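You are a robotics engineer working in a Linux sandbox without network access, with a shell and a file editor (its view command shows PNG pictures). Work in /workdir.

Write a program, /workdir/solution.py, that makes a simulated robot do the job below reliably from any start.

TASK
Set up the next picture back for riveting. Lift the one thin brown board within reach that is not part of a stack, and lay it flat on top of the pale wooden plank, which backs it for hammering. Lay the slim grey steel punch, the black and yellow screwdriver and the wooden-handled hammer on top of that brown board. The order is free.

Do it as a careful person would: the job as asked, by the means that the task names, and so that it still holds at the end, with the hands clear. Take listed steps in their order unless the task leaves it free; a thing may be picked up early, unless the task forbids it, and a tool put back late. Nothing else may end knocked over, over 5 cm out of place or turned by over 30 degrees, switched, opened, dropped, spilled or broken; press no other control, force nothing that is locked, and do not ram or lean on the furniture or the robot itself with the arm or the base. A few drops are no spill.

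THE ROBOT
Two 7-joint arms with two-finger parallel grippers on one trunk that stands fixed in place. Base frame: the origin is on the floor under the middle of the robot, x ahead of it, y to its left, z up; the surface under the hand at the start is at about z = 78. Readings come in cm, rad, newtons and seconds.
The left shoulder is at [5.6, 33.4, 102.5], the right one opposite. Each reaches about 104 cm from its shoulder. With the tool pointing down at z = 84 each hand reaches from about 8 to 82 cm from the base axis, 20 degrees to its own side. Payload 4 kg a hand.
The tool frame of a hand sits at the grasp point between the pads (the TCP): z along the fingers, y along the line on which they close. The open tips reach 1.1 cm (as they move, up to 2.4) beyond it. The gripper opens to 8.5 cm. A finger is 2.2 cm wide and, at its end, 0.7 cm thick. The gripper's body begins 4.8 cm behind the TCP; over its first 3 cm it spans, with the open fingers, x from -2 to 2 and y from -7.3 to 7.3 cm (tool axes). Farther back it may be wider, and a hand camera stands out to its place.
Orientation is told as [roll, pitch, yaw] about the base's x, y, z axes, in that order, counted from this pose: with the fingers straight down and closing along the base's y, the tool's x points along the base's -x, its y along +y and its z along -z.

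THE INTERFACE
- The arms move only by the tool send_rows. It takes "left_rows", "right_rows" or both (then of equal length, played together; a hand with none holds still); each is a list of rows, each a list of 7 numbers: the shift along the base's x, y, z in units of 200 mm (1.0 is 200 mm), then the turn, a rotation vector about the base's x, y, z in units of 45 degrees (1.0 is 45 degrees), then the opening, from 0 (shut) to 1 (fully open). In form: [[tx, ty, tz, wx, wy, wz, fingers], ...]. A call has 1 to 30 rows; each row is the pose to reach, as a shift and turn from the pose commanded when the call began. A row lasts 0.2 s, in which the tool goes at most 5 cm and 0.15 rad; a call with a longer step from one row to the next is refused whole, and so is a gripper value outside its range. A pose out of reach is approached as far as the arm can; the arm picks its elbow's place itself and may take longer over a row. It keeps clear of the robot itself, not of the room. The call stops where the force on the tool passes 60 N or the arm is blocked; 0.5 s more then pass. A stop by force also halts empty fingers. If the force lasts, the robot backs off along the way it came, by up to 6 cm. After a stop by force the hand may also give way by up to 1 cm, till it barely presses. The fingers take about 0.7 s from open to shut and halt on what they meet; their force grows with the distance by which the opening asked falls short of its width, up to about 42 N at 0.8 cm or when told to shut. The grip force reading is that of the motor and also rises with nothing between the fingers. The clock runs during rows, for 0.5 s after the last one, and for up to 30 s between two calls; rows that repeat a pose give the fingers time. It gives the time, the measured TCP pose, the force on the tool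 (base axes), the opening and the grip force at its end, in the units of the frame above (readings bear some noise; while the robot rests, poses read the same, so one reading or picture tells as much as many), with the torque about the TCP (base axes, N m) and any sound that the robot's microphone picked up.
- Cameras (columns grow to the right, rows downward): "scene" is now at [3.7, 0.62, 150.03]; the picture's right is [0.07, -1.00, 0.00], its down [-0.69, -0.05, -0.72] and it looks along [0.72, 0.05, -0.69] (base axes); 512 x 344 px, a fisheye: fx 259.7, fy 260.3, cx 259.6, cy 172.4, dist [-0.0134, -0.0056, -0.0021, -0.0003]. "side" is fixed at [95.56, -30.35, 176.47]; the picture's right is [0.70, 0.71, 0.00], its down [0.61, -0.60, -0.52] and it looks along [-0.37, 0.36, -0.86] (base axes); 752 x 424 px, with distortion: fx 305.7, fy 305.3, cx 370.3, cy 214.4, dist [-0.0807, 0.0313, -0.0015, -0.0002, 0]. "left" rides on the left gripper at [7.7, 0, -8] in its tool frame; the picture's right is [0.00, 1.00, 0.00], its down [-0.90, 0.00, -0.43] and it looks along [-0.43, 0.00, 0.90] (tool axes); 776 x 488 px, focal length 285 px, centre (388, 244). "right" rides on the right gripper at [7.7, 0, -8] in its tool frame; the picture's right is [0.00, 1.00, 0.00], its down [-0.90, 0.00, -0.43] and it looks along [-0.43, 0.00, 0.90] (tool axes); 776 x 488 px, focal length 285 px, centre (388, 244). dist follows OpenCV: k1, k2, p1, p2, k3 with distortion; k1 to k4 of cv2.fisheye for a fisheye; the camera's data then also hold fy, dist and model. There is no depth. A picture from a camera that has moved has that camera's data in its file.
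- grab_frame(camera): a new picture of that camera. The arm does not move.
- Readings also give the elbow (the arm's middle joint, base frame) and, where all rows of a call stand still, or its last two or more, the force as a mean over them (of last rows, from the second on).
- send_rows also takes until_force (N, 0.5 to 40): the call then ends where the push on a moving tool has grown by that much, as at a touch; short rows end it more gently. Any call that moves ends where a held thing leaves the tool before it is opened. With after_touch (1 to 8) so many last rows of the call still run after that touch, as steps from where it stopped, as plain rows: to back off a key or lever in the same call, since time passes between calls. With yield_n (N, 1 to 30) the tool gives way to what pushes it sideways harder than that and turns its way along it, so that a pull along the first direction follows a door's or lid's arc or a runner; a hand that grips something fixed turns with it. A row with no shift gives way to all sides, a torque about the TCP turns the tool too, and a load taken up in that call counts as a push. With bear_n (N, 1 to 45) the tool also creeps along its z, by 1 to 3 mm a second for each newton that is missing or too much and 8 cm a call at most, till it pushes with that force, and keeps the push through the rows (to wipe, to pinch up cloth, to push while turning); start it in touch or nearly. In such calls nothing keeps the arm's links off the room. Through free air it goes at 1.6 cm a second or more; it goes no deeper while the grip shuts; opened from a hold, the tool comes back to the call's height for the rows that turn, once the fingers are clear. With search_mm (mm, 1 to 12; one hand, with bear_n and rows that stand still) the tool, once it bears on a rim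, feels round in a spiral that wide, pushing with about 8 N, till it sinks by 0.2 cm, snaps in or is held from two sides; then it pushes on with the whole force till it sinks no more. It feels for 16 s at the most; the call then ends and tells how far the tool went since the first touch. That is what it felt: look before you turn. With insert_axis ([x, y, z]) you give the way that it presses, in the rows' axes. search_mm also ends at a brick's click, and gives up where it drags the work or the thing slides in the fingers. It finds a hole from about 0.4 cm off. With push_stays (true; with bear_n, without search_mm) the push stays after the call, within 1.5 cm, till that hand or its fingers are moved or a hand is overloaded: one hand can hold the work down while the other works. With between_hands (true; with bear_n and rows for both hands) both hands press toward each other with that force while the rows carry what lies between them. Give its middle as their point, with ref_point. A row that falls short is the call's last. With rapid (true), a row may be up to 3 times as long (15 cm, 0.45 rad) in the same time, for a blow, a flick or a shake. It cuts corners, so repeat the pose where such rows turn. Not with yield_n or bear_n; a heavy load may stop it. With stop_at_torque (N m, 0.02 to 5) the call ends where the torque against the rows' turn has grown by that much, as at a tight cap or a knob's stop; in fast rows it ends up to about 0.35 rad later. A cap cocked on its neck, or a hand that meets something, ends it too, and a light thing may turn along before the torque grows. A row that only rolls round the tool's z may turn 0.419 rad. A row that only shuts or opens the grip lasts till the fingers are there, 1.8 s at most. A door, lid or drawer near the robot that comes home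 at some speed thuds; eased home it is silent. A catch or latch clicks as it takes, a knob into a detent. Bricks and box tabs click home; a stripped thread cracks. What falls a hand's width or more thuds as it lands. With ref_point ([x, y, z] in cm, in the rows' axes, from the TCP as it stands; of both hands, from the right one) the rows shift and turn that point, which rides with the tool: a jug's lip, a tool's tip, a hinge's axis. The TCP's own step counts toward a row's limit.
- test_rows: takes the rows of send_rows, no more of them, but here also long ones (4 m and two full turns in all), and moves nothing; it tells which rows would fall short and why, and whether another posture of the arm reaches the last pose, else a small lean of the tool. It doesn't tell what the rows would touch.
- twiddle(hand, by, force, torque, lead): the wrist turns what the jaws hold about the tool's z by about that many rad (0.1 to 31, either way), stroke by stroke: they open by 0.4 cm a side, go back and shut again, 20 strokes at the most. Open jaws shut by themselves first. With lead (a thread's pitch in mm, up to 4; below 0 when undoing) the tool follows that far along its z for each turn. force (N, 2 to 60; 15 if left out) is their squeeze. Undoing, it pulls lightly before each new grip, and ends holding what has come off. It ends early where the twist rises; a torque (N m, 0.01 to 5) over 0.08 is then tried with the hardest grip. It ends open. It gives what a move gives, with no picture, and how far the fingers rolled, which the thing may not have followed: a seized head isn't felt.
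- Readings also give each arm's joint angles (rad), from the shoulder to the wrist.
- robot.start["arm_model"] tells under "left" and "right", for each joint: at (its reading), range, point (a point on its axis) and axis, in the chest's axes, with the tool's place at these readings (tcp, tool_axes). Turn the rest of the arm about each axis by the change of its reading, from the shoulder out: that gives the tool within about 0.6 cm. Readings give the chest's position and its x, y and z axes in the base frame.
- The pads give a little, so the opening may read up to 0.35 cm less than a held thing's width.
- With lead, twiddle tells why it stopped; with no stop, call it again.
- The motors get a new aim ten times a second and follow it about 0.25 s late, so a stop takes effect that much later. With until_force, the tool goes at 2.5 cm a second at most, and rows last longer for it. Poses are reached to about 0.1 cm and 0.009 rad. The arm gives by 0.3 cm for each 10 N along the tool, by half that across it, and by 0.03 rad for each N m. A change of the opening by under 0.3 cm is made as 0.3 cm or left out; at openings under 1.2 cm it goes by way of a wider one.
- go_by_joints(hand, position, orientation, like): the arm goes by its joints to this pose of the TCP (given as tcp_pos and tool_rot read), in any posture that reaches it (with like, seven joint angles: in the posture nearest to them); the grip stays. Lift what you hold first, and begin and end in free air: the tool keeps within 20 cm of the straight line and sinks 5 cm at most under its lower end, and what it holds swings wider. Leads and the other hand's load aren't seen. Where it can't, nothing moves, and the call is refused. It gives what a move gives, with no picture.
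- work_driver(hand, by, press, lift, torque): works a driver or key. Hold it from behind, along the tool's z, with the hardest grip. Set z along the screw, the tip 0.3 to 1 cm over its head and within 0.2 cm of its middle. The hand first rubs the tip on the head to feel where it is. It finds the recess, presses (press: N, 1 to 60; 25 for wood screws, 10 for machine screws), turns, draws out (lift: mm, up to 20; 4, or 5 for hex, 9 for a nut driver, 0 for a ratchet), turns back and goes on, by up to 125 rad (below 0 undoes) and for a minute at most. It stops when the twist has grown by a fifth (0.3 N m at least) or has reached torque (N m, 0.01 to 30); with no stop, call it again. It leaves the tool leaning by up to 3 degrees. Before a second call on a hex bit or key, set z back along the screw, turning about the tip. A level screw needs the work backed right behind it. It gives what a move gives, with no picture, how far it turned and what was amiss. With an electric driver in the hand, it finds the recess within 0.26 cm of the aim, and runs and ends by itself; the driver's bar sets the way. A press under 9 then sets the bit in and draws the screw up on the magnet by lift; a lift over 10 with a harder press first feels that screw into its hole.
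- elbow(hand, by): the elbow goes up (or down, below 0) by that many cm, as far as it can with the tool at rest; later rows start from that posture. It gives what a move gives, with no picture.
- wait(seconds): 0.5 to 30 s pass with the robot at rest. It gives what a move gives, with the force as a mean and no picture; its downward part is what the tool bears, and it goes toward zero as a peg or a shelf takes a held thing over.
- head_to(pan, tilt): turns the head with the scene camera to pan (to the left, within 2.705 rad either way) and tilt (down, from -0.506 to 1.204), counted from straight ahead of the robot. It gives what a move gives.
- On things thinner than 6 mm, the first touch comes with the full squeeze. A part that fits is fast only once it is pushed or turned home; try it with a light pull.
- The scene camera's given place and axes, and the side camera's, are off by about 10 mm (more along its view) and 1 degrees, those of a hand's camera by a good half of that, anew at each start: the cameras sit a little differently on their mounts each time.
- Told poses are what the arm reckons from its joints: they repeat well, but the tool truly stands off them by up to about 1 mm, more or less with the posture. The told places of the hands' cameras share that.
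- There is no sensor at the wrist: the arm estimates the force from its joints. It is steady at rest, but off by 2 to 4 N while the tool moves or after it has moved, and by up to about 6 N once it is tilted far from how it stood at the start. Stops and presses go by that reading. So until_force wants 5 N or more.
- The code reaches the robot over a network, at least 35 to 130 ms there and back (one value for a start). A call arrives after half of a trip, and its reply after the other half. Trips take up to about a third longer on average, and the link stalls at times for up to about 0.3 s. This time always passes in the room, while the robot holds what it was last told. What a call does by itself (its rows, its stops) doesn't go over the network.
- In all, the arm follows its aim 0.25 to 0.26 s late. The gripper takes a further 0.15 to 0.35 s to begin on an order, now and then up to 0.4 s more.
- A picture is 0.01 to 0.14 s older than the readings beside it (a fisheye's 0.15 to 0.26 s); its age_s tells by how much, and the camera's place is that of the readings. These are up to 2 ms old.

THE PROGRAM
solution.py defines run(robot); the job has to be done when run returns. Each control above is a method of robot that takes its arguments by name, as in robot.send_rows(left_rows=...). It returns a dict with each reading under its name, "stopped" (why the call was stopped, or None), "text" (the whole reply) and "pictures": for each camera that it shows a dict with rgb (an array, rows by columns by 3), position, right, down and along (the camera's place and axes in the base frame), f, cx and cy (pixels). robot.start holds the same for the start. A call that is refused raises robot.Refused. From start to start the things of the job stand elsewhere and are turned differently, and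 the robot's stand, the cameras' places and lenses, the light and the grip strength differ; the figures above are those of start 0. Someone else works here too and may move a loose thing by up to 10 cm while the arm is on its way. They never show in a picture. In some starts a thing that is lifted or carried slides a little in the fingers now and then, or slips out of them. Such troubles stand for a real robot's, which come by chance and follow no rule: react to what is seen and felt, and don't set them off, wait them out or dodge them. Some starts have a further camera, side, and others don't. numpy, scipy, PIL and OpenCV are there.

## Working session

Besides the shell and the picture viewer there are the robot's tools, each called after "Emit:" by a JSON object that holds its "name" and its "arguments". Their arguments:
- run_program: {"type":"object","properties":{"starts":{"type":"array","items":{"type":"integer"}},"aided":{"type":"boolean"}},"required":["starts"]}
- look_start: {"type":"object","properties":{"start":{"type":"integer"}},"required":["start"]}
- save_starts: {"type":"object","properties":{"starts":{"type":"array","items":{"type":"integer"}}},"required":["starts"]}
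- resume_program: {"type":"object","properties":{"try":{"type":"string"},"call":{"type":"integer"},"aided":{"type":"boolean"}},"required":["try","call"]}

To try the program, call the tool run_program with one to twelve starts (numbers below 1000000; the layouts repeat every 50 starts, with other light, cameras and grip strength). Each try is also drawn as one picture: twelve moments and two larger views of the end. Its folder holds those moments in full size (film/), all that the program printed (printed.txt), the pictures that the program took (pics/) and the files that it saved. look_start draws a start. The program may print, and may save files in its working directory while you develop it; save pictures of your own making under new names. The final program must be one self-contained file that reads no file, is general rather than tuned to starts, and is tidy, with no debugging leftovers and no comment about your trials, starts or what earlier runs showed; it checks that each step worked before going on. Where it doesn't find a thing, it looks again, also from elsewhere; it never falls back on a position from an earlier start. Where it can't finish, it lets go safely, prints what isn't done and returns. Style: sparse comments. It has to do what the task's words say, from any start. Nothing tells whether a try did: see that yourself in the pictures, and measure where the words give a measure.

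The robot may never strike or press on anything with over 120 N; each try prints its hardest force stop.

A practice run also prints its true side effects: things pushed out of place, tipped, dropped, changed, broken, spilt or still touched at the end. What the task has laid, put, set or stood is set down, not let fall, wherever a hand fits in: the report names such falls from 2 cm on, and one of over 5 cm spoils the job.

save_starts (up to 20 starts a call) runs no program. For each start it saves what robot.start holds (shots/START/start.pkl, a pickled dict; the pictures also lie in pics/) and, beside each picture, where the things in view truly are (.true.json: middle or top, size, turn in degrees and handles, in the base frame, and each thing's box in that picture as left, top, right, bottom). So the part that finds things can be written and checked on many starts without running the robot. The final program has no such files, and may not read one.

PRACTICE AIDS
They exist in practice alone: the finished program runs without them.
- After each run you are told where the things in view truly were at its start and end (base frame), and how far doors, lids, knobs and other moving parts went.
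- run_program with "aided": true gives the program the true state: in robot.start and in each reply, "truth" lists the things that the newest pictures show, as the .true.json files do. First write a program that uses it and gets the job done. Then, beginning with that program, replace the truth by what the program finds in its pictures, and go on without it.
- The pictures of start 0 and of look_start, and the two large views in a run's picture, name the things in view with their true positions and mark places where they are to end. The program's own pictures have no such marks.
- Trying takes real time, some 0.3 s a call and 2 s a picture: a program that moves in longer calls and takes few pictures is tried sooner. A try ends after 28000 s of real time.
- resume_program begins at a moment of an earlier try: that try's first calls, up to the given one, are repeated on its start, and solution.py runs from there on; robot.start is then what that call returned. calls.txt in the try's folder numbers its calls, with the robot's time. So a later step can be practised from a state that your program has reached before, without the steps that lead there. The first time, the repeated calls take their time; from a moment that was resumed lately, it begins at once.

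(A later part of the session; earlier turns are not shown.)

View /workdir/dev/a.png

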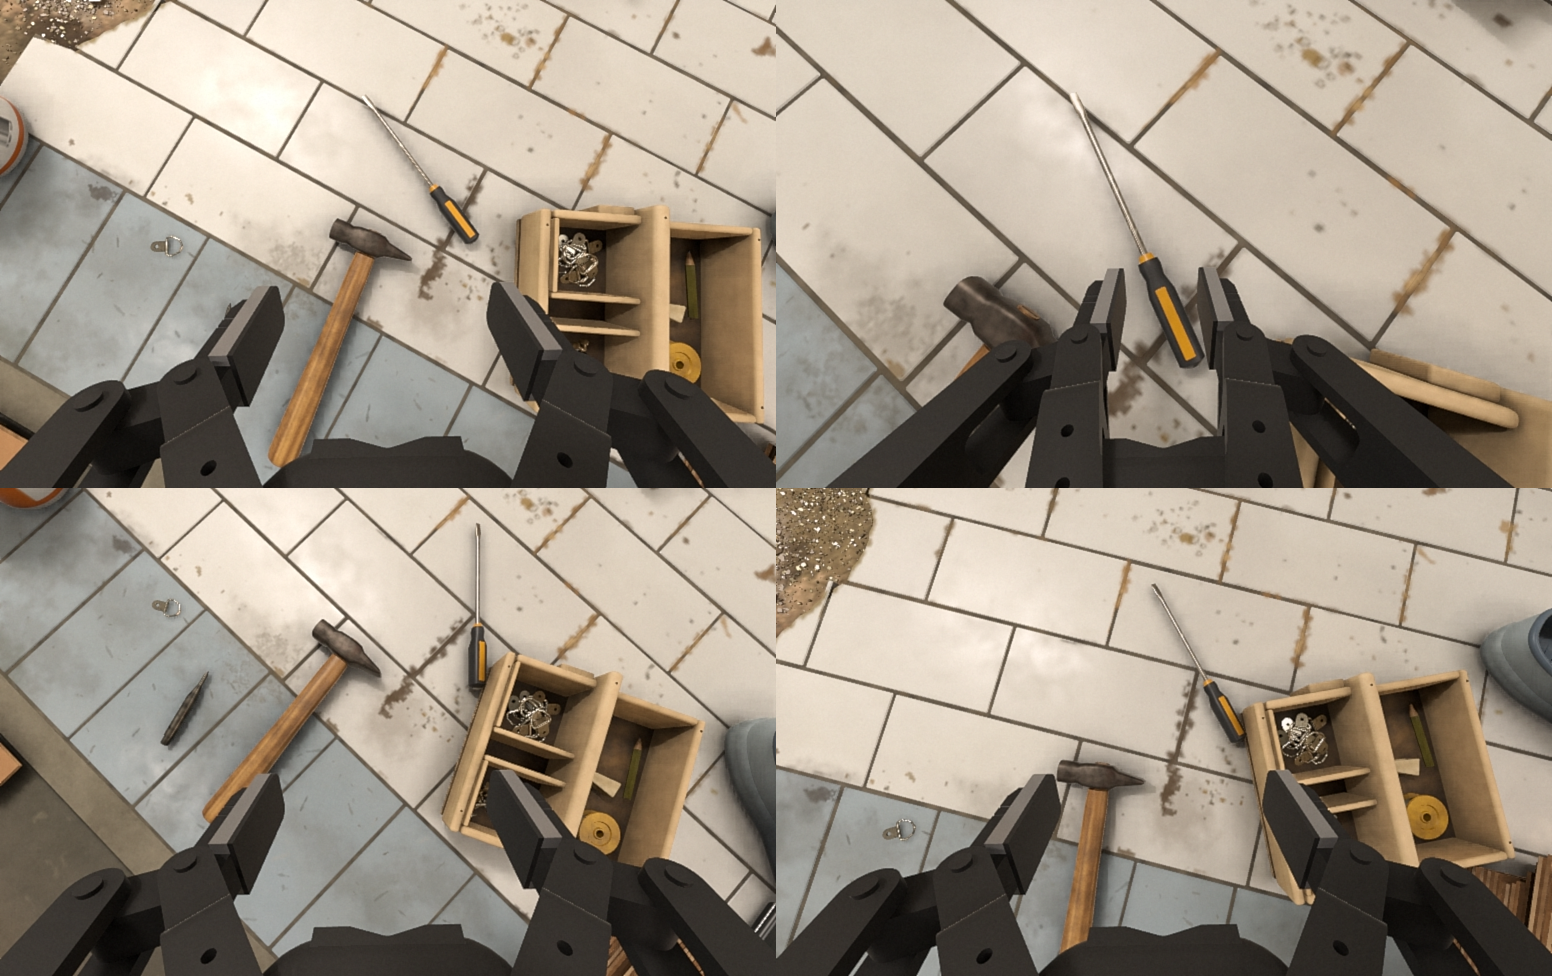

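```bash
cd /workdir; ls; ls dev; cmp solution.py dev/final_034.py && echo same; wc -l dev/p*.py; cat dev/p0_head.py dev/p6_job.py
```

```text
dev
dev_bak_012
dev_bak_018
dev_bak_019
dev_bak_022
dev_bak_028
pics
runs
shots
solution.py
start0
a.png
b.png
b2.sum
b2.txt
base.txt
batch.sh
cal.pkl
calall.py
cat.py
closetest.py
common.py
cover.py
crops.py
crops2.py
crops3.py
crops4.py
cues.pkl
dbg.py
dist.py
e1.py
e2.py
e3.py
e4.py
e5.py
e6.py
e7.py
ed.py
exp_lib.py
final_028.py
final_034.py
final_candidate.py
h24.py
hover.py
hts.py
kin0.py
ldata.py
learn.py
lg.sh
lint.py
lowtest.py
lshow.py
maprun.py
maptest.py
maptest2.py
mk.py
mkcues.py
mktops.py
mkx.py
mont.py
p0_head.py
p1_arm.py
p2_cam.py
p3a_stereo.py
p3b_slab.py
p3c_new.py
p3c_old.py
p3c_tool.py
p4_plan.py
p5_move.py
p6_job.py
pdata.py
planktest.py
plantest.py
poses.pkl
poses.py
pshow.py
punchprof.py
punchtest.py
punchvis.py
pv.py
r1.txt
r2.txt
remap.py
scene_0.png
scene_12.png
scene_24.png
scene_36.png
seeall.py
seetest.py
shapes.py
slabtest.py
slabvis.py
sm.sh
stest.py
stest2.py
stub.py
t1.py
table.py
tooltest.py
tops.pkl
v24.py
votes.py
votes2.py
w1.txt
w2.txt
world.py
x1.py
same
   160 dev/p0_head.py
   150 dev/p1_arm.py
   164 dev/p2_cam.py
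    50 dev/p3a_stereo.py
   119 dev/p3b_slab.py
    64 dev/p3c_new.py
   149 dev/p3c_old.py
   175 dev/p3c_tool.py
   252 dev/p4_plan.py
   100 dev/p5_move.py
   420 dev/p6_job.py
    39 dev/pdata.py
    13 dev/planktest.py
    26 dev/plantest.py
    36 dev/poses.py
    15 dev/pshow.py
    20 dev/punchprof.py
    23 dev/punchtest.py
    12 dev/punchvis.py
    10 dev/pv.py
  1997 total
"""Lay the loose brown board on the plank, then the punch, screwdriver and hammer on the board.

Lengths are in cm and angles in rad, in the robot's base frame.
"""
import functools
import itertools
from dataclasses import dataclass, replace

import cv2
import numpy as np
from scipy import ndimage
from scipy.optimize import least_squares
from scipy.spatial import cKDTree
from scipy.spatial.transform import Rotation

UP = np.array([0.0, 0.0, 1.0])
DOWN = np.diag([-1.0, 1.0, -1.0])
DEG = np.pi / 180
BENCH = 78.0
FULL_OPEN = 8.54
PINCH_OPENING = 3.4
LAY_OPENING = 3.8
LENS = np.array([7.7, 0.0, -8.0])
SIGHT = np.array([-0.22, 0.0, 0.975])
BASELINE = 7.0
SURVEYED = 56.0     # how far to either side the bench is mapped well
LOW = 3.5           # the height up to which a raised spot may be part of a tool
SURE = 0.6          # the score from which a sighting of a tool is believed
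NOTHING = np.zeros((0, 4))


class Trouble(Exception):
    """A step did not work."""


def need(done, what):
    if not done:
        raise Trouble(what)


# ---------------------------------------------------------------- geometry

def unit(v):
    return np.asarray(v, float) / np.linalg.norm(v)


def wrap(angle, period=2 * np.pi):
    return (angle + period / 2) % period - period / 2


def heading(angle):
    return np.array([np.cos(angle), np.sin(angle), 0.0])


def bearing(v):
    return np.arctan2(v[1], v[0])


def turn(rotvec):
    return cv2.Rodrigues(np.asarray(rotvec, float))[0]


def turn_of(matrix):
    return Rotation.from_matrix(matrix).as_rotvec()


def aim(azimuth, lean=0.0):
    """Tool axes with level jaws: the camera stands out, and the fingers lean, toward the azimuth."""
    out = heading(azimuth)
    z = out * np.sin(lean) - UP * np.cos(lean)
    x = out * np.cos(lean) + UP * np.sin(lean)
    return np.column_stack([x, np.cross(z, x), z])


def sideways(azimuth, dip=0.0):
    """Tool axes with one jaw above the other, the fingers dipping toward the azimuth."""
    z = heading(azimuth) * np.cos(dip) - UP * np.sin(dip)
    x = unit(np.cross(z, UP))
    return np.column_stack([x, np.cross(z, x), z])


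def straight(p0, r0, p1, r1, step=3.5, swing=0.12):
    w = turn_of(r1 @ r0.T)
    n = int(max(1, np.ceil(np.linalg.norm(p1 - p0) / step), np.ceil(np.linalg.norm(w) / swing)))
    return [(p0 + (p1 - p0) * i / n, turn(w * i / n) @ r0) for i in range(1, n + 1)]


def carried(balls, p, rot):
    """Balls (x, y, z, radius) of a local frame, placed at a pose."""
    return np.column_stack([p + balls[:, :3] @ rot.T, balls[:, 3]])


def chain(a, b, step=0.7):
    """Balls from ball a to ball b."""
    return np.linspace(a, b, int(np.linalg.norm(np.subtract(a, b)[:3]) / step) + 2)


# ---------------------------------------------------------------- the things

SLABS = {"board": (45.0, 22.2, 0.3), "plank": (30.0, 20.0, 1.2)}


@dataclass(frozen=True)
class Tool:
    """A tool lying along its own x axis, heavy end first."""
    balls: np.ndarray
    grips: tuple        # where along it the fingers may close, best first
    thickness: float
    axis_height: float
    lane: float         # its place across the board


TOOLS = {
    "hammer": Tool(
        np.vstack([chain((-10.5, -3.2, 1.2, 1.2), (-10.5, 3.2, 1.2, 1.2)),
                   chain((-9.0, 0, 1.2, 0.95), (10.4, 0, 1.0, 1.3))]),
        grips=(-6.5, -5.0, -3.5), thickness=2.0, axis_height=1.15, lane=4.8),
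    "screwdriver": Tool(
        np.vstack([chain((-8.6, 0, 0.85, 0.85), (-3.4, 0, 0.85, 0.85)),
                   chain((-2.2, 0, 0.8, 0.25), (9.2, 0, 0.7, 0.25))]),
        grips=(-5.0, -6.2, -7.4), thickness=1.7, axis_height=0.85, lane=-6.0),
    "punch": Tool(
        chain((-4.1, 0, 0.45, 0.45), (4.2, 0, 0.45, 0.4)),
        grips=(-0.8,), thickness=0.9, axis_height=0.45, lane=-1.8),
}


@dataclass(frozen=True)
class Thing:
    """A thing lying level; `at` is the middle of its outline, at the height of its underside."""
    name: str
    at: np.ndarray
    yaw: float

    @property
    def axes(self):
        return turn(UP * self.yaw)

    @property
    def top(self):
        return self.at[2] + SLABS[self.name][2]

    def balls(self):
        if self.name in TOOLS:
            return carried(TOOLS[self.name].balls, self.at, self.axes)
        length, width, thickness = SLABS[self.name]
        u, v = np.meshgrid(np.linspace(-1, 1, 31) * length / 2, np.linspace(-1, 1, 15) * width / 2)
        half = np.full(u.size, thickness / 2)
        return carried(np.column_stack([u.ravel(), v.ravel(), half, half]), self.at, self.axes)

    def apart(self, other):
        """How far the ends of one have to move to lie where the other's do."""
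        swing = abs(wrap(self.yaw - other.yaw, 2 * np.pi if self.name in ("hammer", "screwdriver") else np.pi))
        reach = np.linalg.norm(self.balls()[:, :2] - self.at[:2], axis=1).max()
        return np.linalg.norm(self.at - other.at) + reach * swing

    def inset(self, points):
        """How far inside a slab's outline the points lie, seen from above."""
        local = (np.asarray(points)[..., :3] - self.at) @ self.axes
        return np.min(np.array(SLABS[self.name][:2]) / 2 - np.abs(local[..., :2]), axis=-1)


# ---------------------------------------------------------------- the job

# Where the hand stands to survey the bench: (position, azimuth and lean in degrees).
STATIONS = [((44, -34, 108), 145, 10), ((48, -4, 107), 170, 14), ((44, 12, 108), 120, 25), ((44, 30, 108), 80, 35),
            ((58, 12, 110), 0, 28), ((52, -14, 106), -50, 22), ((44, -36, 106), -30, 20), ((74, -26, 106), -10, 35),
            ((84, -4, 105), 15, 45)]
OTHER_STATIONS = [((70, -12, 105), 50, 25), ((66, -34, 104), 10, 15), ((46, -42, 104), -90, 15),
                  ((42, -20, 104), -120, 10), ((40, -4, 104), 90, 15), ((50, 20, 106), 40, 35), ((66, 22, 108), 50, 45)]


def unexplained(tops, things):
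    """The raised spots that are no part of these things."""
    for thing in things:
        if thing.name in SLABS:
            own = (thing.inset(tops) > -1.6) & (np.abs(tops[:, 2] - thing.top) < 2.5)
        else:
            balls = thing.balls()
            distance, nearest = cKDTree(balls[:, :2]).query(tops[:, :2])
            own = (distance < balls[nearest, 3] + 1.4) & (tops[:, 2] < thing.at[2] + LOW)
        tops = tops[~own]
    return tops


def columns(tops):
    """Balls that fill the space from the bench up to each top."""
    layers = [tops[tops[:, 2] - depth > BENCH + 0.4] - UP * (depth + 0.5) for depth in range(22)]
    return np.pad(np.vstack(layers), ((0, 0), (0, 1)), constant_values=0.5)


class Job:
    def __init__(self, robot):
        self.robot, self.arm, self.idle_arm = robot, Arm(robot, "right"), Arm(robot, "left")
        self.mount, self.head_mount = None, np.zeros(6)
        self.things = {}
        self.mapper, self.tops, self.stand = Mapper(), np.zeros((0, 3)), np.zeros((0, 3))
        self.leads = {name: [] for name in TOOLS}
        self.doubts, self.failures = [], []
        self.searches = itertools.cycle((OTHER_STATIONS, STATIONS))
        self.undone = ["board", "screwdriver", "hammer", "punch"]

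    # ------------------------------------------------------------ knowing the bench

    def room(self, *without, extra=NOTHING):
        if self.mount is None:
            return Room([], [self.idle_arm.balls()], BENCH + 18)
        things = [thing for name, thing in self.things.items() if name not in without]
        clutter = columns(np.vstack([unexplained(self.tops, self.things.values()), self.stand]))
        solids = [t.balls() for t in things if t.name in TOOLS or t.at[2] > BENCH + 3]
        return Room([t for t in things if t.name in SLABS], [self.idle_arm.balls(), clutter, extra, *solids])

    def update(self, thing):
        """Note a thing's new place, and free its old one."""
        if thing.name in self.things:
            self.tops = unexplained(self.tops, [self.things[thing.name]])
        self.things[thing.name] = thing

    def forget_around(self, thing):
        """Drop the low spots near a thing from the map, for the next close look to tell afresh."""
        far = np.linalg.norm(self.tops[:, :2] - thing.at[:2], axis=1) > 14
        self.tops = self.tops[far | (self.tops[:, 2] > BENCH + LOW)]

    def look(self, camera="right"):
        self.robot.wait(seconds=0.5)
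        picture = self.robot.grab_frame(camera=camera)["pictures"][camera]
        if camera == "scene":
            return View(picture, self.head_mount)
        return View(picture, np.zeros(6) if self.mount is None else self.mount, self.arm)

    def scan(self, poses):
        """Take a pair of pictures at each pose, and map what stands up from the bench."""
        pairs = []
        for p, rot in poses:
            travel(self.arm, self.room(), p - rot[:, 1] * BASELINE / 2, rot, FULL_OPEN)
            first = self.look()
            self.arm.line(self.arm.p + self.arm.rot[:, 1] * BASELINE)
            pairs.append((first, self.look()))
        if self.mount is None:
            self.mount = calibrate([first for first, _ in pairs])
            LOG("mount", self.mount * [1, 1, 1, 57, 57, 57])
            for view in itertools.chain(*pairs):
                view.set_mount(self.mount)
                view.mask_hand()
        self.tops = np.vstack([self.tops, self.mapper.tops(pairs)])
        return pairs

    def survey(self, stations):
        return self.scan([(np.array(p, float), aim(azimuth * DEG, lean * DEG)) for p, azimuth, lean in stations])

    def inspect(self, point, distance, azimuth_cost=lambda azimuth: 0):
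        return self.scan([viewpoint(self.arm, self.room(), point, distance, azimuth_cost)])

    def inspect_tool(self, thing):
        """Look closely along a tool, from another side than in the looks that left a doubt."""
        used = self.doubted_from(thing)
        cost = lambda azimuth: (2 * max(0, 0.7 - abs(np.cos(azimuth - thing.yaw)))
                                + sum(3 * max(0, 0.8 - abs(wrap(azimuth - other))) for other in used))
        return self.inspect(thing.at, 20 + 0.6 * np.ptp(TOOLS[thing.name].balls[:, 0]), cost)

    def doubted_from(self, thing):
        return [azimuth for other, azimuth in self.doubts
                if other.name == thing.name and np.linalg.norm(other.at - thing.at) < 5]

    def inspect_board(self):
        board = self.things["board"]
        return self.inspect(board.at, 32.0, lambda azimuth: 2 * abs(np.cos(azimuth - board.yaw)))

    def level(self, point, margin=0.0):
        """The height of what a tool at this point would lie on."""
        return max((t.top for t in self.things.values()
                    if t.name in SLABS and t.at[2] < BENCH + 3 and t.inset(point) > -margin), default=BENCH)

    def sightings(self, name, pairs, around=None):
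        """Places where the views may show a tool, best first, as (score, thing)."""
        others = [t for t in self.things.values() if t.name != name]
        tops = unexplained(self.tops, others)
        for view in itertools.chain(*pairs):
            view.hide_columns(np.vstack([tops[tops[:, 2] > BENCH + LOW], self.stand]))
            if "board" in self.undone:
                view.hide_slab(self.things["board"])
        tall = tops[tops[:, 2] > BENCH + 2.8 * TOOLS[name].axis_height]
        tools = [t for t in others if t.name in TOOLS]
        taken = cKDTree(np.vstack([ROBOT_BODY[:, :2], tall[:, :2], *(t.balls()[:, :2] for t in tools)]))
        laid = cKDTree(np.vstack([ROBOT_BODY[:, :2], *(t.balls()[:, :2] for t in tools if t.at[2] > BENCH + 1)]))

        def possible(thing):
            balls, middle = thing.balls(), thing.at + heading(thing.yaw) * TOOLS[name].grips[0]
            levels = [self.level(p, 0.4) for p in balls[[0, -1], :3]] if name == "punch" else [self.level(middle)]
            return (np.allclose(levels, thing.at[2], atol=0.1) and taken.query(balls[:, :2])[0].mean() > 1.5
                    and np.quantile(laid.query(balls[:, :2])[0], 0.2) > 1.0
                    and np.linalg.norm(middle[:2] - self.arm.shoulder[:2]) < 104
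                    and middle[0] > 20 and abs(middle[1]) < SURVEYED + 8)

        floors = [BENCH] if "board" in self.undone else [BENCH, self.things["board"].top]
        found = [(score - 0.08 * sum(t.name == name and t.apart(thing) < 4 for t in self.failures), thing)
                 for z in floors for score, thing in find_tools(name, pairs, z, possible, around)]
        found.sort(key=lambda m: -m[0])
        LOG("sightings", name, [(round(float(s), 2), t.at.round(1).tolist(), round(t.yaw / DEG)) for s, t in found[:1] + [m for m in found if np.linalg.norm(m[1].at - found[0][1].at) > 5][:2]])
        return [m for m in found if m[0] > 0.35]

    def best_lead(self, name):
        return max(((score - 0.1 * len(self.doubted_from(thing)), thing) for score, thing in self.leads[name]),
                   key=lambda m: m[0], default=(0.0, None))

    def follow_up(self, pairs, names):
        """Keep the places where these tools may be; a convincing one counts as the tool until a close look tells."""
        for name in names:
            self.leads[name] += self.sightings(name, pairs)
            score, thing = self.best_lead(name)
            if score > SURE:
                self.things[name] = thing

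    def map_bench(self):
        """Find everything afresh."""
        stale, pairs, board = len(self.tops), [], None
        for stations in (STATIONS, OTHER_STATIONS):
            pairs += self.survey(stations)
            views = [pair[i % 2] for i, pair in enumerate(pairs)]
            board = board or find_slab("board", views, np.arange(BENCH + 1, BENCH + 18, 2.5))
            covered = board and board.at[2] < BENCH + 3 and self.things.get("plank")
            for view in views if board and not covered else ():
                view.hide_slab(board)
            plank = covered or find_slab("plank", views, [BENCH])
            if plank and board:
                break
        need(plank and board, "the board and the plank were not both found")
        self.things = {"plank": plank, "board": board}
        self.tops = unexplained(self.tops[stale:], [plank, board])
        if board.at[2] > BENCH + 3:
            disc = Grid.around(board.at, 6.5, 1.0).points(board.at[2] - 0.5).reshape(-1, 3)
            self.stand = disc[np.linalg.norm(disc - board.at, axis=1) < 5.8]
        self.leads = {name: [] for name in TOOLS}
        self.follow_up(pairs, TOOLS)

    # ------------------------------------------------------------ the tools

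    def locate(self, name):
        """Where a tool is taken to lie; the bench is searched again when no good lead is left."""
        if name not in self.things and self.best_lead(name)[0] < 0.5:
            self.follow_up(self.survey(next(self.searches)), [name])
        if name not in self.things:
            need(self.leads[name], f"the {name} is nowhere to be seen")
            self.things[name] = self.best_lead(name)[1]
        return self.things[name]

    def confirm(self, name, follow=True):
        """Take a close look at the likeliest place of a tool, and return the tool as it lies there."""
        lead = self.locate(name)
        try:
            found = self.sightings(name, self.inspect_tool(lead), lead.at)
            self.leads[name] = found + [m for m in self.leads[name] if np.linalg.norm(m[1].at - lead.at) > 8]
            need(found and found[0][0] > SURE - 0.05 * min(2, len(self.doubted_from(found[0][1]))),
                 f"the {name} is not plain to see where it seemed to be")
        except Trouble:
            self.doubts.append((self.things.pop(name), bearing(self.arm.rot[:, 0])))
            raise
        self.update(found[0][1])
        if follow and np.linalg.norm(found[0][1].at - lead.at) > 6:
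            return self.confirm(name, follow=False)
        return self.things[name]

    def carry(self, name, spots, extra):
        """Pick a tool up and set it down on one of the spots that `spots` gives for it, if it gives any."""
        arm, thing = self.arm, self.confirm(name)
        places = spots(thing)
        if places is None:
            return
        again = any(t.name == name and t.apart(thing) < 1.5 for t in self.failures)
        self.failures.append(thing)
        pinch, skew, width, spot = plan_transfer(arm, self.room(name), thing, places, self.room(name, extra=extra))
        LOG("plan", thing, (pinch, round(skew / DEG), width, spot))
        p, rot = pinch.pose(thing, skew)
        need(travel(arm, self.room(), p + UP * 12, rot, width) and arm.line(p + UP * 4.5, step=2.5),
             f"the hand did not get to the {name}")
        score, _ = refine_tool(thing, [self.look()], 1.5)
        LOG("low", round(score, 2), round(_.apart(thing), 2))
        need(score > (0.25 if again else 0.38), f"the {name} is no longer between the fingers")
        rise = grasp(arm, thing, pinch, skew)
        self.failures.pop()
        self.leads[name] = []
        self.tops = unexplained(self.tops, [self.things.pop(name)])
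        put(arm, self.room(), spot, pinch, rise)
        self.things[name] = spot

    def let_go(self):
        """Set down whatever is held, open and rise."""
        arm = self.arm
        if arm.width == 0:
            if arm.gap > 0.12 and arm.line(np.r_[arm.p[:2], min(arm.p[2], BENCH + 1.5)], step=0.5, until_force=7):
                touch(arm, 1.5)
            arm.grip(arm.gap + 1.6)
        arm.line(np.r_[arm.p[:2], max(arm.p[2], min(arm.p[2] + 12, BENCH + 15))], step=1.5)

    def move_tool(self, name, spots, extra=NOTHING):
        for _ in range(8):
            try:
                return self.carry(name, spots, extra)
            except Trouble as trouble:
                print(f"Trying again: {trouble}.")
                LOG("at", self.arm.p, self.arm.gap, self.arm.stopped)
                dropped, below = self.arm.width == 0 and name not in self.things, np.r_[self.arm.p[:2], BENCH]
                self.let_go()
                if dropped:
                    self.follow_up(self.inspect(below, 32.0), [name])
                elif name in self.things:
                    self.forget_around(self.things[name])
        print(f"Leaving the {name} for now.")

    def in_turn(self, names):
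        """These tools, with those last that are easier to pick up once the others are gone."""
        def hemmed_in(name):
            costs = [min((grip[0] for grip in rank_grips(self.arm, self.room(*gone), self.things[name])), default=99)
                     for gone in ([name], TOOLS)]
            return costs[0] > costs[1] + 0.7

        return sorted(names, key=lambda name: name not in self.things or hemmed_in(name))

    # ------------------------------------------------------------ the board

    def plan_board(self, *without):
        room = self.room("board", *without)
        return plan_laying(self.arm, room, self.things["plank"], board_skews(self.arm, room, self.things["board"]))

    def make_room(self):
        """Set aside the tools that lie where the board or the hand has to go."""
        cost, skew, laid = self.plan_board(*TOOLS)
        need(laid, "found no way to lay the board")
        unseen = [name for name in TOOLS if name not in self.things]
        if unseen:
            self.follow_up(self.inspect(laid.at, 32.0), unseen)
        route = grip_route(self.things["board"], skew) + laying_route(laid, skew)
        space = np.vstack([airspace(laid), along(route, hand_spheres(LAY_OPENING))]) + [0, 0, 0, 2.0]
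        blocks = lambda thing: Room([], [space]).gap(thing.balls()) < 0
        nearest = min(thing.at[0] for thing in self.things.values()) - 2
        span = (nearest, 4 - SURVEYED), (self.things["board"].at[0] + 35, self.things["board"].at[1] - 12)
        aside = lambda thing: spots_on_bench(thing, self.things["plank"], span) if blocks(thing) else None
        for name in self.in_turn(TOOLS):
            if name in self.things and blocks(self.things[name]) and self.plan_board()[0] > cost + 2.5:
                self.move_tool(name, aside, space)

    def take_board(self, skew):
        arm, board = self.arm, self.things["board"]
        above, before, grip, _ = grip_route(board, skew)
        need(travel(arm, self.room(), *above, PINCH_OPENING), "the hand did not get to the board")
        self.head_mount = align(self.look("scene"), [board, self.things["plank"]])
        need(arm.line(*before), "the hand did not get to the board")
        seen, support, _ = fit_slab(board, [self.look("scene")])
        LOG("head", self.head_mount * [1, 1, 1, 57, 57, 57], seen.apart(board), support)
        need(support > 0.4 and seen.apart(board) < 2, "the board is no longer where it was")
        need(arm.line(*grip, step=0.5, until_force=9), "the fingers met the board's edge")
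        arm.grip(0)
        need(holds(arm, "board"), "the fingers did not close on the board")
        self.hover_board(board, skew, step=1.0)

    def hover_board(self, place, skew, step=2.5):
        """Hold the board over a place, a little higher than it lay."""
        p, rot = board_grip(place, skew)
        arrived = self.arm.line(np.r_[p[:2], self.things["board"].at[2] + 5], rot, step=step, swing=0.06)
        need(arrived and holds(self.arm, "board"), "the board did not come along")

    def aim_board(self, laid, skew):
        """Bring the board over the plank, allowing for its turning in the fingers and for a shifted plank."""
        self.hover_board(laid, skew)
        view, to_middle = self.look("scene"), (laid.at - self.arm.p) * [1, 1, 0]
        guesses = [Thing("board", self.arm.p + turn(UP * by) @ to_middle, laid.yaw + by)
                   for by in np.arange(-8, 9, 4) * DEG]
        seen, support, _ = max((fit_slab(guess, [view], free_height=True) for guess in guesses), key=lambda fit: fit[1])
        LOG("held", seen.at - guesses[2].at, (seen.yaw - laid.yaw) / DEG, support, _ / DEG)
        if support > 0.8:
            skew -= seen.yaw - laid.yaw
        plank = find_slab("plank", [self.look()], [BENCH], least=1.45)
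        if plank and plank.apart(self.things["plank"]) > 3:
            self.update(plank)
            laid = plan_laying(self.arm, self.room("board"), plank, {skew: 0})[2]
            need(laid, "found no way to lay the board")
        self.hover_board(laid, skew)
        return laid, skew

    def lay_board(self, laid, skew):
        arm = self.arm
        rest, lower, out = laying(laid, skew)
        need(arm.line(rest[0] + UP * 3, rest[1], step=1.5, swing=0.04) and arm.line(rest[0], step=0.6)
             and holds(arm, "board"), "the board did not get down")
        arm.grip(LAY_OPENING)
        self.things["board"] = laid
        need(arm.play(lower) and arm.line(out[0], step=0.5), "the hand did not get out from under the board")
        arm.line(out[0] + UP * 12)

    def leave_board(self, skew):
        """Put the board back if it is still held, and draw away from it."""
        arm, board = self.arm, self.things["board"]
        if arm.width == 0 and holds(arm, "board"):
            p, rot = board_grip(board, skew)
            arm.line(np.r_[arm.p[:2], p[2] + 5], step=1.5)
            arm.line(p + UP * 5, rot, step=2.5, swing=0.06)
            arm.line(p, step=0.5, until_force=9)
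        arm.grip(PINCH_OPENING)
        arm.line(arm.p - arm.rot[:, 2] * 7, step=1.0)
        arm.line(np.r_[arm.p[:2], max(arm.p[2], BENCH + 22)], step=2.5)

    def board_lies_well(self, pairs):
        board, support, tilt = fit_slab(self.things["board"], pairs[0], free_height=True)
        plank = self.things["plank"]
        LOG("laid", board.at - self.things["board"].at, (board.yaw - self.things["board"].yaw) / DEG, support, tilt / DEG)
        if support < 0.5 or tilt > 2 * DEG or abs(board.at[2] - plank.top) > 0.6 or plank.inset(board.at) < 3:
            return False
        self.things["board"] = replace(board, at=np.r_[board.at[:2], plank.top])
        return True

    def carry_board(self):
        self.make_room()
        _, skew, laid = self.plan_board()
        need(laid, "found no way to lay the board")
        LOG("laying", skew / DEG, laid, (laid.at - self.things["plank"].at))
        try:
            self.take_board(skew)
            self.lay_board(*self.aim_board(laid, skew))
        except Trouble:
            self.leave_board(skew)
            raise

    def move_board(self):
        for _ in range(3):
            try:
                self.carry_board()
            except Trouble as trouble:
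                print(f"Trying again: {trouble}.")
            if self.board_lies_well(self.inspect_board()):
                return
            self.map_bench()
            if self.board_lies_well(self.inspect_board()):
                return
        raise Trouble("the board could not be laid")

    # ------------------------------------------------------------ all of it

    def is_on_board(self, name, pairs):
        board, expected = self.things["board"], self.things.get(name)
        found = [(score + (0.15 if expected and thing.apart(expected) < 3 else 0), thing)
                 for score, thing in self.sightings(name, pairs, board.at)]
        score, thing = max(found, key=lambda m: m[0], default=(0.0, None))
        if score < SURE:
            return False
        self.update(thing)
        return thing.at[2] > BENCH + 1 and board.inset(thing.balls()).min() > 0.3

    def do(self):
        self.robot.head_to(pan=0.15, tilt=0.93)
        park(self.idle_arm)
        self.arm.line(np.r_[self.arm.p[:2], BENCH + 34])
        self.map_bench()
        vacated = self.things["board"].at * [1, 1, 0] + UP * BENCH
        self.move_board()
        self.undone.remove("board")
        unseen = [name for name in TOOLS if name not in self.things]
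        if unseen:
            self.follow_up([self.inspect(vacated + shift, 32.0)[0] for shift in ([-2, -12, 0], [12, -10, 0])], unseen)
        for _ in range(3):
            self.failures = []
            for name in self.in_turn(self.undone):
                self.move_tool(name, lambda _: spots_on_board(name, self.things["board"], self.things["plank"]))
            pairs = self.inspect_board()
            if not self.board_lies_well(pairs):
                self.undone.insert(0, "board")
                raise Trouble("the board no longer lies flat on the plank")
            self.undone = [name for name in TOOLS if not self.is_on_board(name, pairs)]
            if not self.undone:
                return


def run(robot):
    job = Job(robot)
    try:
        job.do()
    except Exception as trouble:
        LOG(__import__("traceback").format_exc())
        print(f"Stopping: {trouble}.")
        job.let_go()
    print("Not done: " + ", ".join(job.undone) + "." if job.undone else "The board and the three tools are in place.")
```

```bash
cd /workdir; cat dev/p4_plan.py dev/p5_move.py
```

```text
# ---------------------------------------------------------------- planning

ROBOT_BODY = np.array([(x, y, 88.0, 2.0) for x in np.arange(-4.0, 17, 2) for y in np.arange(-44.0, 45, 2)]
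                      + [(0, 0, z, 9.0) for z in np.arange(92.0, 150, 4)])
LEANS = (0, 12, -12, 24, -24, 35, 45, 52, 58, 62)
SKEWS = (0, 12, -12, 24, -24, 34, -34, 42, -42, 50, -50, 56, -56)


class Room:
    """What a hand has to keep clear of: the bench and slabs as floors, all else as balls."""

    def __init__(self, floors, balls, bench=BENCH):
        self.bench, self.floors = bench, floors
        self.balls = np.vstack([ROBOT_BODY, *balls])
        self.tree = cKDTree(self.balls[:, :3])

    def gap(self, balls):
        distance, nearest = self.tree.query(balls[:, :3], distance_upper_bound=20)
        return np.min(np.minimum(distance, 20) - balls[:, 3] - self.balls[nearest % len(self.balls), 3])

    def headroom(self, balls):
        floor = np.full(len(balls), self.bench)
        for slab in self.floors:
            floor = np.where(slab.inset(balls) > -balls[:, 3] - 0.3, np.maximum(floor, slab.top), floor)
        return np.min(balls[:, 2] - balls[:, 3] - floor)

    def clearance(self, balls):
        return min(self.gap(balls), self.headroom(balls))


def along(poses, balls):
    return np.vstack([carried(balls, p, rot) for p, rot in poses])


def strain(arm, poses, like=None):
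    """How awkward it is for the arm to pass through these poses; infinite if it cannot."""
    worst = 0.0
    for i, (p, rot) in enumerate(poses):
        q = arm.posture(p, rot, like, slack=0.35)
        if q is None or (i and np.abs(q - like).max() > 1.2):
            return np.inf
        like = q
        worst = max(worst, np.sum(np.maximum(0, [0.6 - q[3], q[3] - 2.25, 0.35 - abs(q[5]), abs(q[5]) - 1.75,
                                                 abs(q[4]) - 2.3, abs(q[6]) - 2.5])))
    return worst


def crowding(gap, needed, wanted):
    return np.inf if gap < needed else max(0.0, wanted - gap) / (wanted - needed)


@dataclass(frozen=True)
class Pinch:
    """A grip on a tool: where along it, how the hand leans, and whether the hand faces its heavy end."""
    name: str
    offset: float
    lean: float
    facing: float

    def pose(self, thing, skew=0.0):
        """The hand's pose with the fingers' lowest corner on what the tool lies on."""
        tool = TOOLS[self.name]
        rot = aim(thing.yaw + self.facing + skew, self.lean)
        tip = tip_depth(tool.thickness)
        x, z = np.meshgrid(np.linspace(-1.1, 1.1, 12), np.linspace(tip - 3.7, tip, 24))
        pad = np.column_stack([x.ravel(), np.zeros(x.size), z.ravel()]) @ rot.T
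        drop = pad[:, 2].min()
        middle = pad[np.abs(pad[:, 2] - drop - tool.axis_height + 0.1) < 0.2].mean(axis=0)
        return thing.at + heading(thing.yaw) * self.offset - [middle[0], middle[1], drop], rot


def column(p, rot, heights=(0.15, 1.2, 2.5, 5.0, 8.0, 12.0)):
    return [(p + UP * h, rot) for h in heights]


def swing(thing, offset, skew):
    """The space a tool passes through as skewed jaws turn it into line."""
    pivot = thing.at + heading(thing.yaw) * offset
    return np.vstack([Thing(thing.name, pivot - heading(yaw) * offset, yaw).balls()
                      for yaw in thing.yaw + skew * np.linspace(0.2, 1, 7)])


def rank_grips(arm, room, thing):
    """Ways to pick a tool up, best first, as (cost, pinch, skew, opening)."""
    tool, options = TOOLS[thing.name], []
    itself = Room([], [thing.balls()])
    body = hand_spheres(2.0)[hand_spheres(2.0)[:, 3] > 0.5]
    for offset, skew in itertools.product(tool.grips, (0,) if thing.name == "punch" else SKEWS):
        turning = skew and crowding(room.gap(swing(thing, offset, skew * DEG)), 0.3, 2.0)
        for facing, lean in itertools.product((0, np.pi), LEANS):
            pinch = Pinch(thing.name, offset, lean * DEG, facing)
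            poses = column(*pinch.pose(thing, skew * DEG))
            cost = (2 * strain(arm, poses[::5]) + (lean / 45) ** 2 + (skew / 20) ** 2 + turning
                    + 0.3 * tool.grips.index(offset))
            if cost == np.inf or room.headroom(carried(body, *poses[0])) < 0.4:
                continue
            widths = {}
            for width in (tool.thickness + 1.6, tool.thickness + 2.6, tool.thickness + 3.8, 7.0, FULL_OPEN):
                hand = along(poses, hand_spheres(width))
                widths[width] = (2 * crowding(room.gap(hand), 0.3, 2.0) + 1.5 * crowding(itself.gap(hand), 0.25, 1.6)
                                 + 0.02 * width)
            width = min(widths, key=widths.get)
            options.append((cost + widths[width], pinch, skew * DEG, width))
    return sorted((o for o in options if o[0] < np.inf), key=lambda o: o[0])


def best_spot(arm, room, pinch, spots):
    """The cheapest of the (cost, thing) spots at which this grip can lay the tool, as (cost, thing)."""
    best = np.inf, None
    for cost, spot in spots:
        if cost >= best[0]:
            break
        poses = column(*pinch.pose(spot))
        cost += 2 * strain(arm, poses[::5])
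        if cost < best[0]:
            cost += crowding(room.gap(along(poses, hand_spheres(TOOLS[spot.name].thickness + 1.4))), 0.5, 1.5)
            best = min(best, (cost, spot), key=lambda b: b[0])
    return best


def plan_transfer(arm, room, thing, spots, room_there):
    """A grip and a spot that suit each other, as (pinch, skew, opening, spot)."""
    spots = [(cost + crowding(room_there.gap(spot.balls()), 0.8, 2.0), spot) for cost, spot in spots]
    spots = sorted((s for s in spots if s[0] < np.inf), key=lambda s: s[0])
    best, known = (np.inf,), {}
    for cost, pinch, skew, width in rank_grips(arm, room, thing):
        if cost >= best[0]:
            break
        if pinch not in known:
            known[pinch] = best_spot(arm, room_there, pinch, spots)
        best = min(best, (cost + known[pinch][0], pinch, skew, width, known[pinch][1]), key=lambda b: b[0])
    need(best[0] < np.inf, f"found no way to move the {thing.name}")
    return best[1:]


def spots_on_board(name, board, plank):
    """Places on the board over the plank, as (cost, thing); each tool prefers a lane of its own."""
    tool, spots = TOOLS[name], []
    middle = ((plank.at - board.at) @ board.axes)[0]
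    for u, v, yaw in itertools.product(np.arange(-8, 8.1, 2), np.arange(-4.5, 4.6, 1.5),
                                       (0, 15, -15, 30, -30, 180, 165, 195, 150, 210)):
        at = board.at + board.axes @ [middle + u, tool.lane + v, SLABS["board"][2]]
        spot = Thing(name, at, board.yaw + yaw * DEG)
        support = plank.inset(at + heading(spot.yaw) * tool.grips[0])
        cost = (crowding(board.inset(spot.balls()).min(), 2.0, 3.0) + crowding(support, 1.0, 3.5)
                + 0.05 * abs(u) + 0.6 * abs(v) + 0.06 * abs(wrap(yaw, 180)))
        spots.append((cost, spot))
    return spots


def board_grip(board, skew):
    """The pose that pinches the board's near end; the board's yaw points to its far end."""
    rot = sideways(board.yaw + skew)
    length, _, thickness = SLABS["board"]
    return board.at + board.axes @ [-length / 2, 0, thickness / 2] + rot[:, 2] * (1.0 - 1.1 * abs(np.tan(skew))), rot


def laying(board, skew):
    """The stages of laying the board down: its far end first, then its near end let down on the lower finger."""
    p, rot = board_grip(board, skew)
    far = board.at + board.axes[:, 0] * SLABS["board"][0] / 2
    tilt = turn(board.axes[:, 1] * 11 * DEG)
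    p, rot = np.r_[far[:2], BENCH + 0.2] + tilt @ (p - far) - board.axes[:, 0] * 0.7, tilt @ rot
    rest = np.array([0, LAY_OPENING / 2, -1.0])
    corner = np.array([0, LAY_OPENING / 2 + 0.7, tip_depth(LAY_OPENING)])
    steep = sideways(bearing(rot[:, 2]), 40 * DEG)
    start = p + rot @ rest
    end = np.r_[start[:2], BENCH + 0.25 + (steep @ (rest - corner))[2]]
    lower = [(a - r @ rest, r) for a, r in straight(start, rot, end, steep, 0.6, 0.06)]
    out = lower[-1][0] - heading(bearing(rot[:, 2])) * 4.5
    return (p, rot), lower, (out, steep)


def grip_route(board, skew):
    """The poses on the way to pinching and lifting the board."""
    p, rot = board_grip(board, skew)
    return [(p - rot[:, 2] * 7 + UP * 12, rot), (p - rot[:, 2] * 7, rot), (p, rot), (p + UP * 5, rot)]


def board_skews(arm, room, board):
    """The cost of each angle at which the hand can take the board."""
    costs = {}
    for skew in np.arange(-30, 31, 10) * DEG:
        poses = grip_route(board, skew)
        costs[skew] = ((skew / (25 * DEG)) ** 2 + 3 * strain(arm, poses)
                       + 2 * crowding(room.clearance(along(poses, hand_spheres(PINCH_OPENING))), 0.4, 2.0))
    return {skew: cost for skew, cost in costs.items() if cost < np.inf}


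def laying_route(board, skew):
    rest, lower, out = laying(board, skew)
    return [(rest[0] + UP * 7, rest[1]), rest, lower[len(lower) // 2], lower[-1], out, (out[0] + UP * 12, out[1])]


def airspace(board):
    sheet = board.balls()
    return np.vstack([sheet + [0, 0, h, 0] for h in (-0.8, 2, 5, 8)])


def plan_laying(arm, room, plank, skews):
    """The best way to lay the board on the plank, as (cost, skew, the laid board)."""
    options = []
    for yaw, u, v in itertools.product([wrap(plank.yaw, np.pi / 2) / DEG + 90, *range(50, 141, 6)],
                                       np.arange(-10, 10.1, 2), np.arange(-10.5, 10.6, 1.5)):
        laid = Thing("board", plank.at + turn(UP * yaw * DEG) @ [u, v, SLABS["plank"][2]], yaw * DEG)
        askew = abs(wrap(laid.yaw - plank.yaw, np.pi / 2))
        cost = (0.25 * abs(u) + 0.4 * abs(v) + 1.5 * min(askew / (20 * DEG), 1) + abs(np.sin(laid.yaw - plank.yaw))
                + crowding(plank.inset(laid.at), 4.5, 7.0) + crowding(-plank.inset(board_grip(laid, 0)[0]), 2.0, 4.0))
        options.append((cost, laid))
    best = np.inf, None, None
    for cost, laid in sorted(options, key=lambda o: o[0]):
        if cost >= best[0]:
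            break
        cost += 3 * crowding(room.gap(airspace(laid)), 0.7, 2.5)
        for skew, extra in skews.items() if cost < best[0] else ():
            poses = laying_route(laid, skew)
            total = cost + extra + 3 * strain(arm, poses)
            if total < best[0]:
                total += 2 * crowding(room.gap(along(poses, hand_spheres(LAY_OPENING))), 0.4, 2.0)
                best = min(best, (total, skew, laid), key=lambda b: b[0])
    return best


def spots_on_bench(thing, plank, span):
    """Places to set a tool aside, as (cost, thing), within a span of bench given by two corners."""
    spots = []
    for x, y, turned in itertools.product(*(np.arange(a, b, 4.0) for a, b in zip(*span)), range(-90, 91, 30)):
        spot = Thing(thing.name, np.array([x, y, BENCH]), thing.yaw + turned * DEG)
        balls = spot.balls()
        if np.all((balls[:, :2] > span[0]) & (balls[:, :2] < span[1])) and plank.inset(balls).max() < -3:
            spots.append((0.04 * np.linalg.norm(spot.at - thing.at) + 0.002 * abs(turned), spot))
    return spots


def viewpoint(arm, room, point, distance, azimuth_cost):
    """A pose from which the hand's camera looks down on a point."""
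    options = []
    for azimuth, lean, extra in itertools.product(np.arange(-180, 180, 15) * DEG, np.arange(15, 61, 15) * DEG, (0, 8)):
        rot = aim(azimuth, lean)
        p = point - rot @ (LENS + SIGHT * (distance + extra))
        poses = [(p + rot[:, 1] * side * BASELINE, rot) for side in (-0.5, 0.5)]
        cost = (2 * strain(arm, poses) + 2 * lean + 0.1 * extra + azimuth_cost(azimuth)
                + 0.1 * np.linalg.norm(turn_of(rot @ arm.rot.T)))
        if cost < np.inf:
            hand = along(poses, hand_spheres(FULL_OPEN))
            over_unknown = (hand[:, 2] - hand[:, 3])[np.abs(hand[:, 1]) > SURVEYED].min(initial=np.inf) - BENCH - 16
            options.append((cost + crowding(min(room.clearance(hand), over_unknown), 3.0, 6.0), p, rot))
    cost, p, rot = min(options, key=lambda o: o[0], default=(np.inf, None, None))
    need(cost < np.inf, "found no place to look from")
    return p, rot


# ---------------------------------------------------------------- moving

def park(arm):
    """Swing the idle left arm out of the way."""
    offset = arm.p - arm.shoulder
    start, swing, radius = bearing(offset), 60 * DEG - bearing(offset), np.hypot(*offset[:2])
    shares = np.linspace(0, 1, int(abs(swing) / 0.1) + 9)[1:]
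    arm.play([(arm.shoulder + heading(start + swing * k) * (radius + (35 - radius) * k)
               + UP * (offset[2] + (11 - offset[2]) * min(1, 2 * k)), turn(UP * swing * k) @ arm.rot) for k in shares])


def ways(arm, p, rot, likes):
    """Paths to a pose, plainest first, as (joint angles at the end, poses)."""
    postures = [arm.posture(p, rot, like, slack=0.35) for like in likes]
    need(postures[0] is not None, "a pose is out of reach")
    for rise, q, arch in itertools.product((0, 5, 10), postures, (0, 0.05, 0.1, 0.15, 0.22, 0.32, 0.45)):
        poses = [(a + UP * rise, r) for a, r in arm.sweep(q, p, rot, arch)]
        if not rise:
            yield q, poses
        elif all(arm.posture(*pose, slack=0.35) is not None for pose in poses):
            yield q, straight(arm.p, arm.rot, arm.p + UP * rise, arm.rot) + poses + straight(*poses[-1], p, rot)


def travel(arm, room, p, rot, width=None, load=NOTHING):
    """Move through free air to a pose, arching over what is in the way; tells whether the hand got there."""
    width = arm.width if width is None else width
    body = np.vstack([hand_spheres(max(width, arm.width, 2.0)), load])
    margin = lambda poses: room.clearance(along(poses, body))
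    for _ in range(2):
        wanted = min(3.0 if len(load) else 5.0, margin([(arm.p, arm.rot), (p, rot)]) - 0.7)
        best = -np.inf, None, None
        for q, path in ways(arm, p, rot, (arm.q, None) if len(load) else (None,)):
            best = max(best, (margin(path), q, path), key=lambda b: b[0])
            if best[0] >= max(wanted, 0.3):
                break
        least, q, path = best
        need(least > min(0, margin([(arm.p, arm.rot)]) - 0.3), "found no free way for the hand")
        arrived = arm.play(path, width)
        LOG("travel", arrived, round(least, 1), round(wanted, 1), p, arm.p - p, arm.q - q, arm.stopped)
        need(not arm.stopped, "the move was cut short")
        if arrived:
            break
    return arm.settle(q, p, rot)


def touch(arm, depth, force=6.0):
    """Feel down by at most `depth`; the height at which the hand met something, or None."""
    arm.line(arm.p - UP * depth, step=0.12, until_force=force)
    LOG("touch", arm.at[0], arm.force, arm.stopped)
    return arm.at[0][2] if arm.stopped else None


def holds(arm, name):
    thickness = TOOLS[name].thickness if name in TOOLS else SLABS[name][2]
    LOG("holds", name, arm.gap, arm.force, arm.torque)
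    return max(0.12, thickness - 0.5) < arm.gap < thickness + 0.6


def grasp(arm, thing, pinch, skew):
    """Close on a tool from just above it; returns how far over the planned height it was taken."""
    p, rot = pinch.pose(thing, skew)
    shorter = (tip_depth(TOOLS[thing.name].thickness) - tip_depth(arm.width)) * np.cos(pinch.lean)
    need(arm.line(p + UP * 3.5, rot, step=2.0) and arm.line(p + UP * (0.9 - shorter), step=0.5, until_force=9),
         f"a finger met something beside the {thing.name}")
    met = touch(arm, 1.5)
    rise = 0.15 + (0.0 if met is None else met + shorter - p[2])
    LOG("rise", rise)
    need(rise < 0.7, f"the fingers did not get down beside the {thing.name}")
    arm.line(p + UP * rise, rot, step=0.5)
    arm.grip(0)
    need(holds(arm, thing.name), f"the fingers did not close on the {thing.name}")
    return rise


def lift(arm, room, name, load):
    """Raise a grasped tool; a stretched arm is too weak for that unless it also draws in."""
    start, body = arm.p, np.vstack([hand_spheres(2.0), load])
    inward = unit((arm.shoulder - start) * [1, 1, 0]) * np.clip((0.8 - arm.q[3]) / 0.4, 0, 1)
    margin = lambda way: room.gap(along([(start + way * h, arm.rot) for h in (1, 2, 4, 6.5)], body))
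    way = max((UP + inward * k for k in (1, 0.5, 0)), key=lambda way: min(margin(way), 0.8))
    for height, step in ((2.0, 0.7), (6.5, 1.5)):
        arm.line(start + way * height, step=step)
        need(not arm.stopped and holds(arm, name), f"the {name} did not come along")


def put(arm, room, spot, pinch, rise):
    """Lift the grasped tool, carry it over and set it down."""
    p, rot = pinch.pose(spot)
    load = carried(carried(spot.balls(), -p, np.eye(3)), np.zeros(3), rot.T)
    lift(arm, room, spot.name, load)
    need(travel(arm, room, p + UP * 5, rot, load=load), f"the {spot.name} did not get to its place")
    if arm.line(p + UP * (rise + 0.6), step=0.5, until_force=9):
        touch(arm, 0.6)
    LOG("down", arm.at[0][2] - p[2] - rise, arm.stopped)
    need(holds(arm, spot.name), f"the {spot.name} left the fingers")
    arm.grip(TOOLS[spot.name].thickness + 1.4)
    arm.line(arm.p + UP * 2, step=0.7)
    arm.line(p + UP * 12, rot, step=2.5)
```

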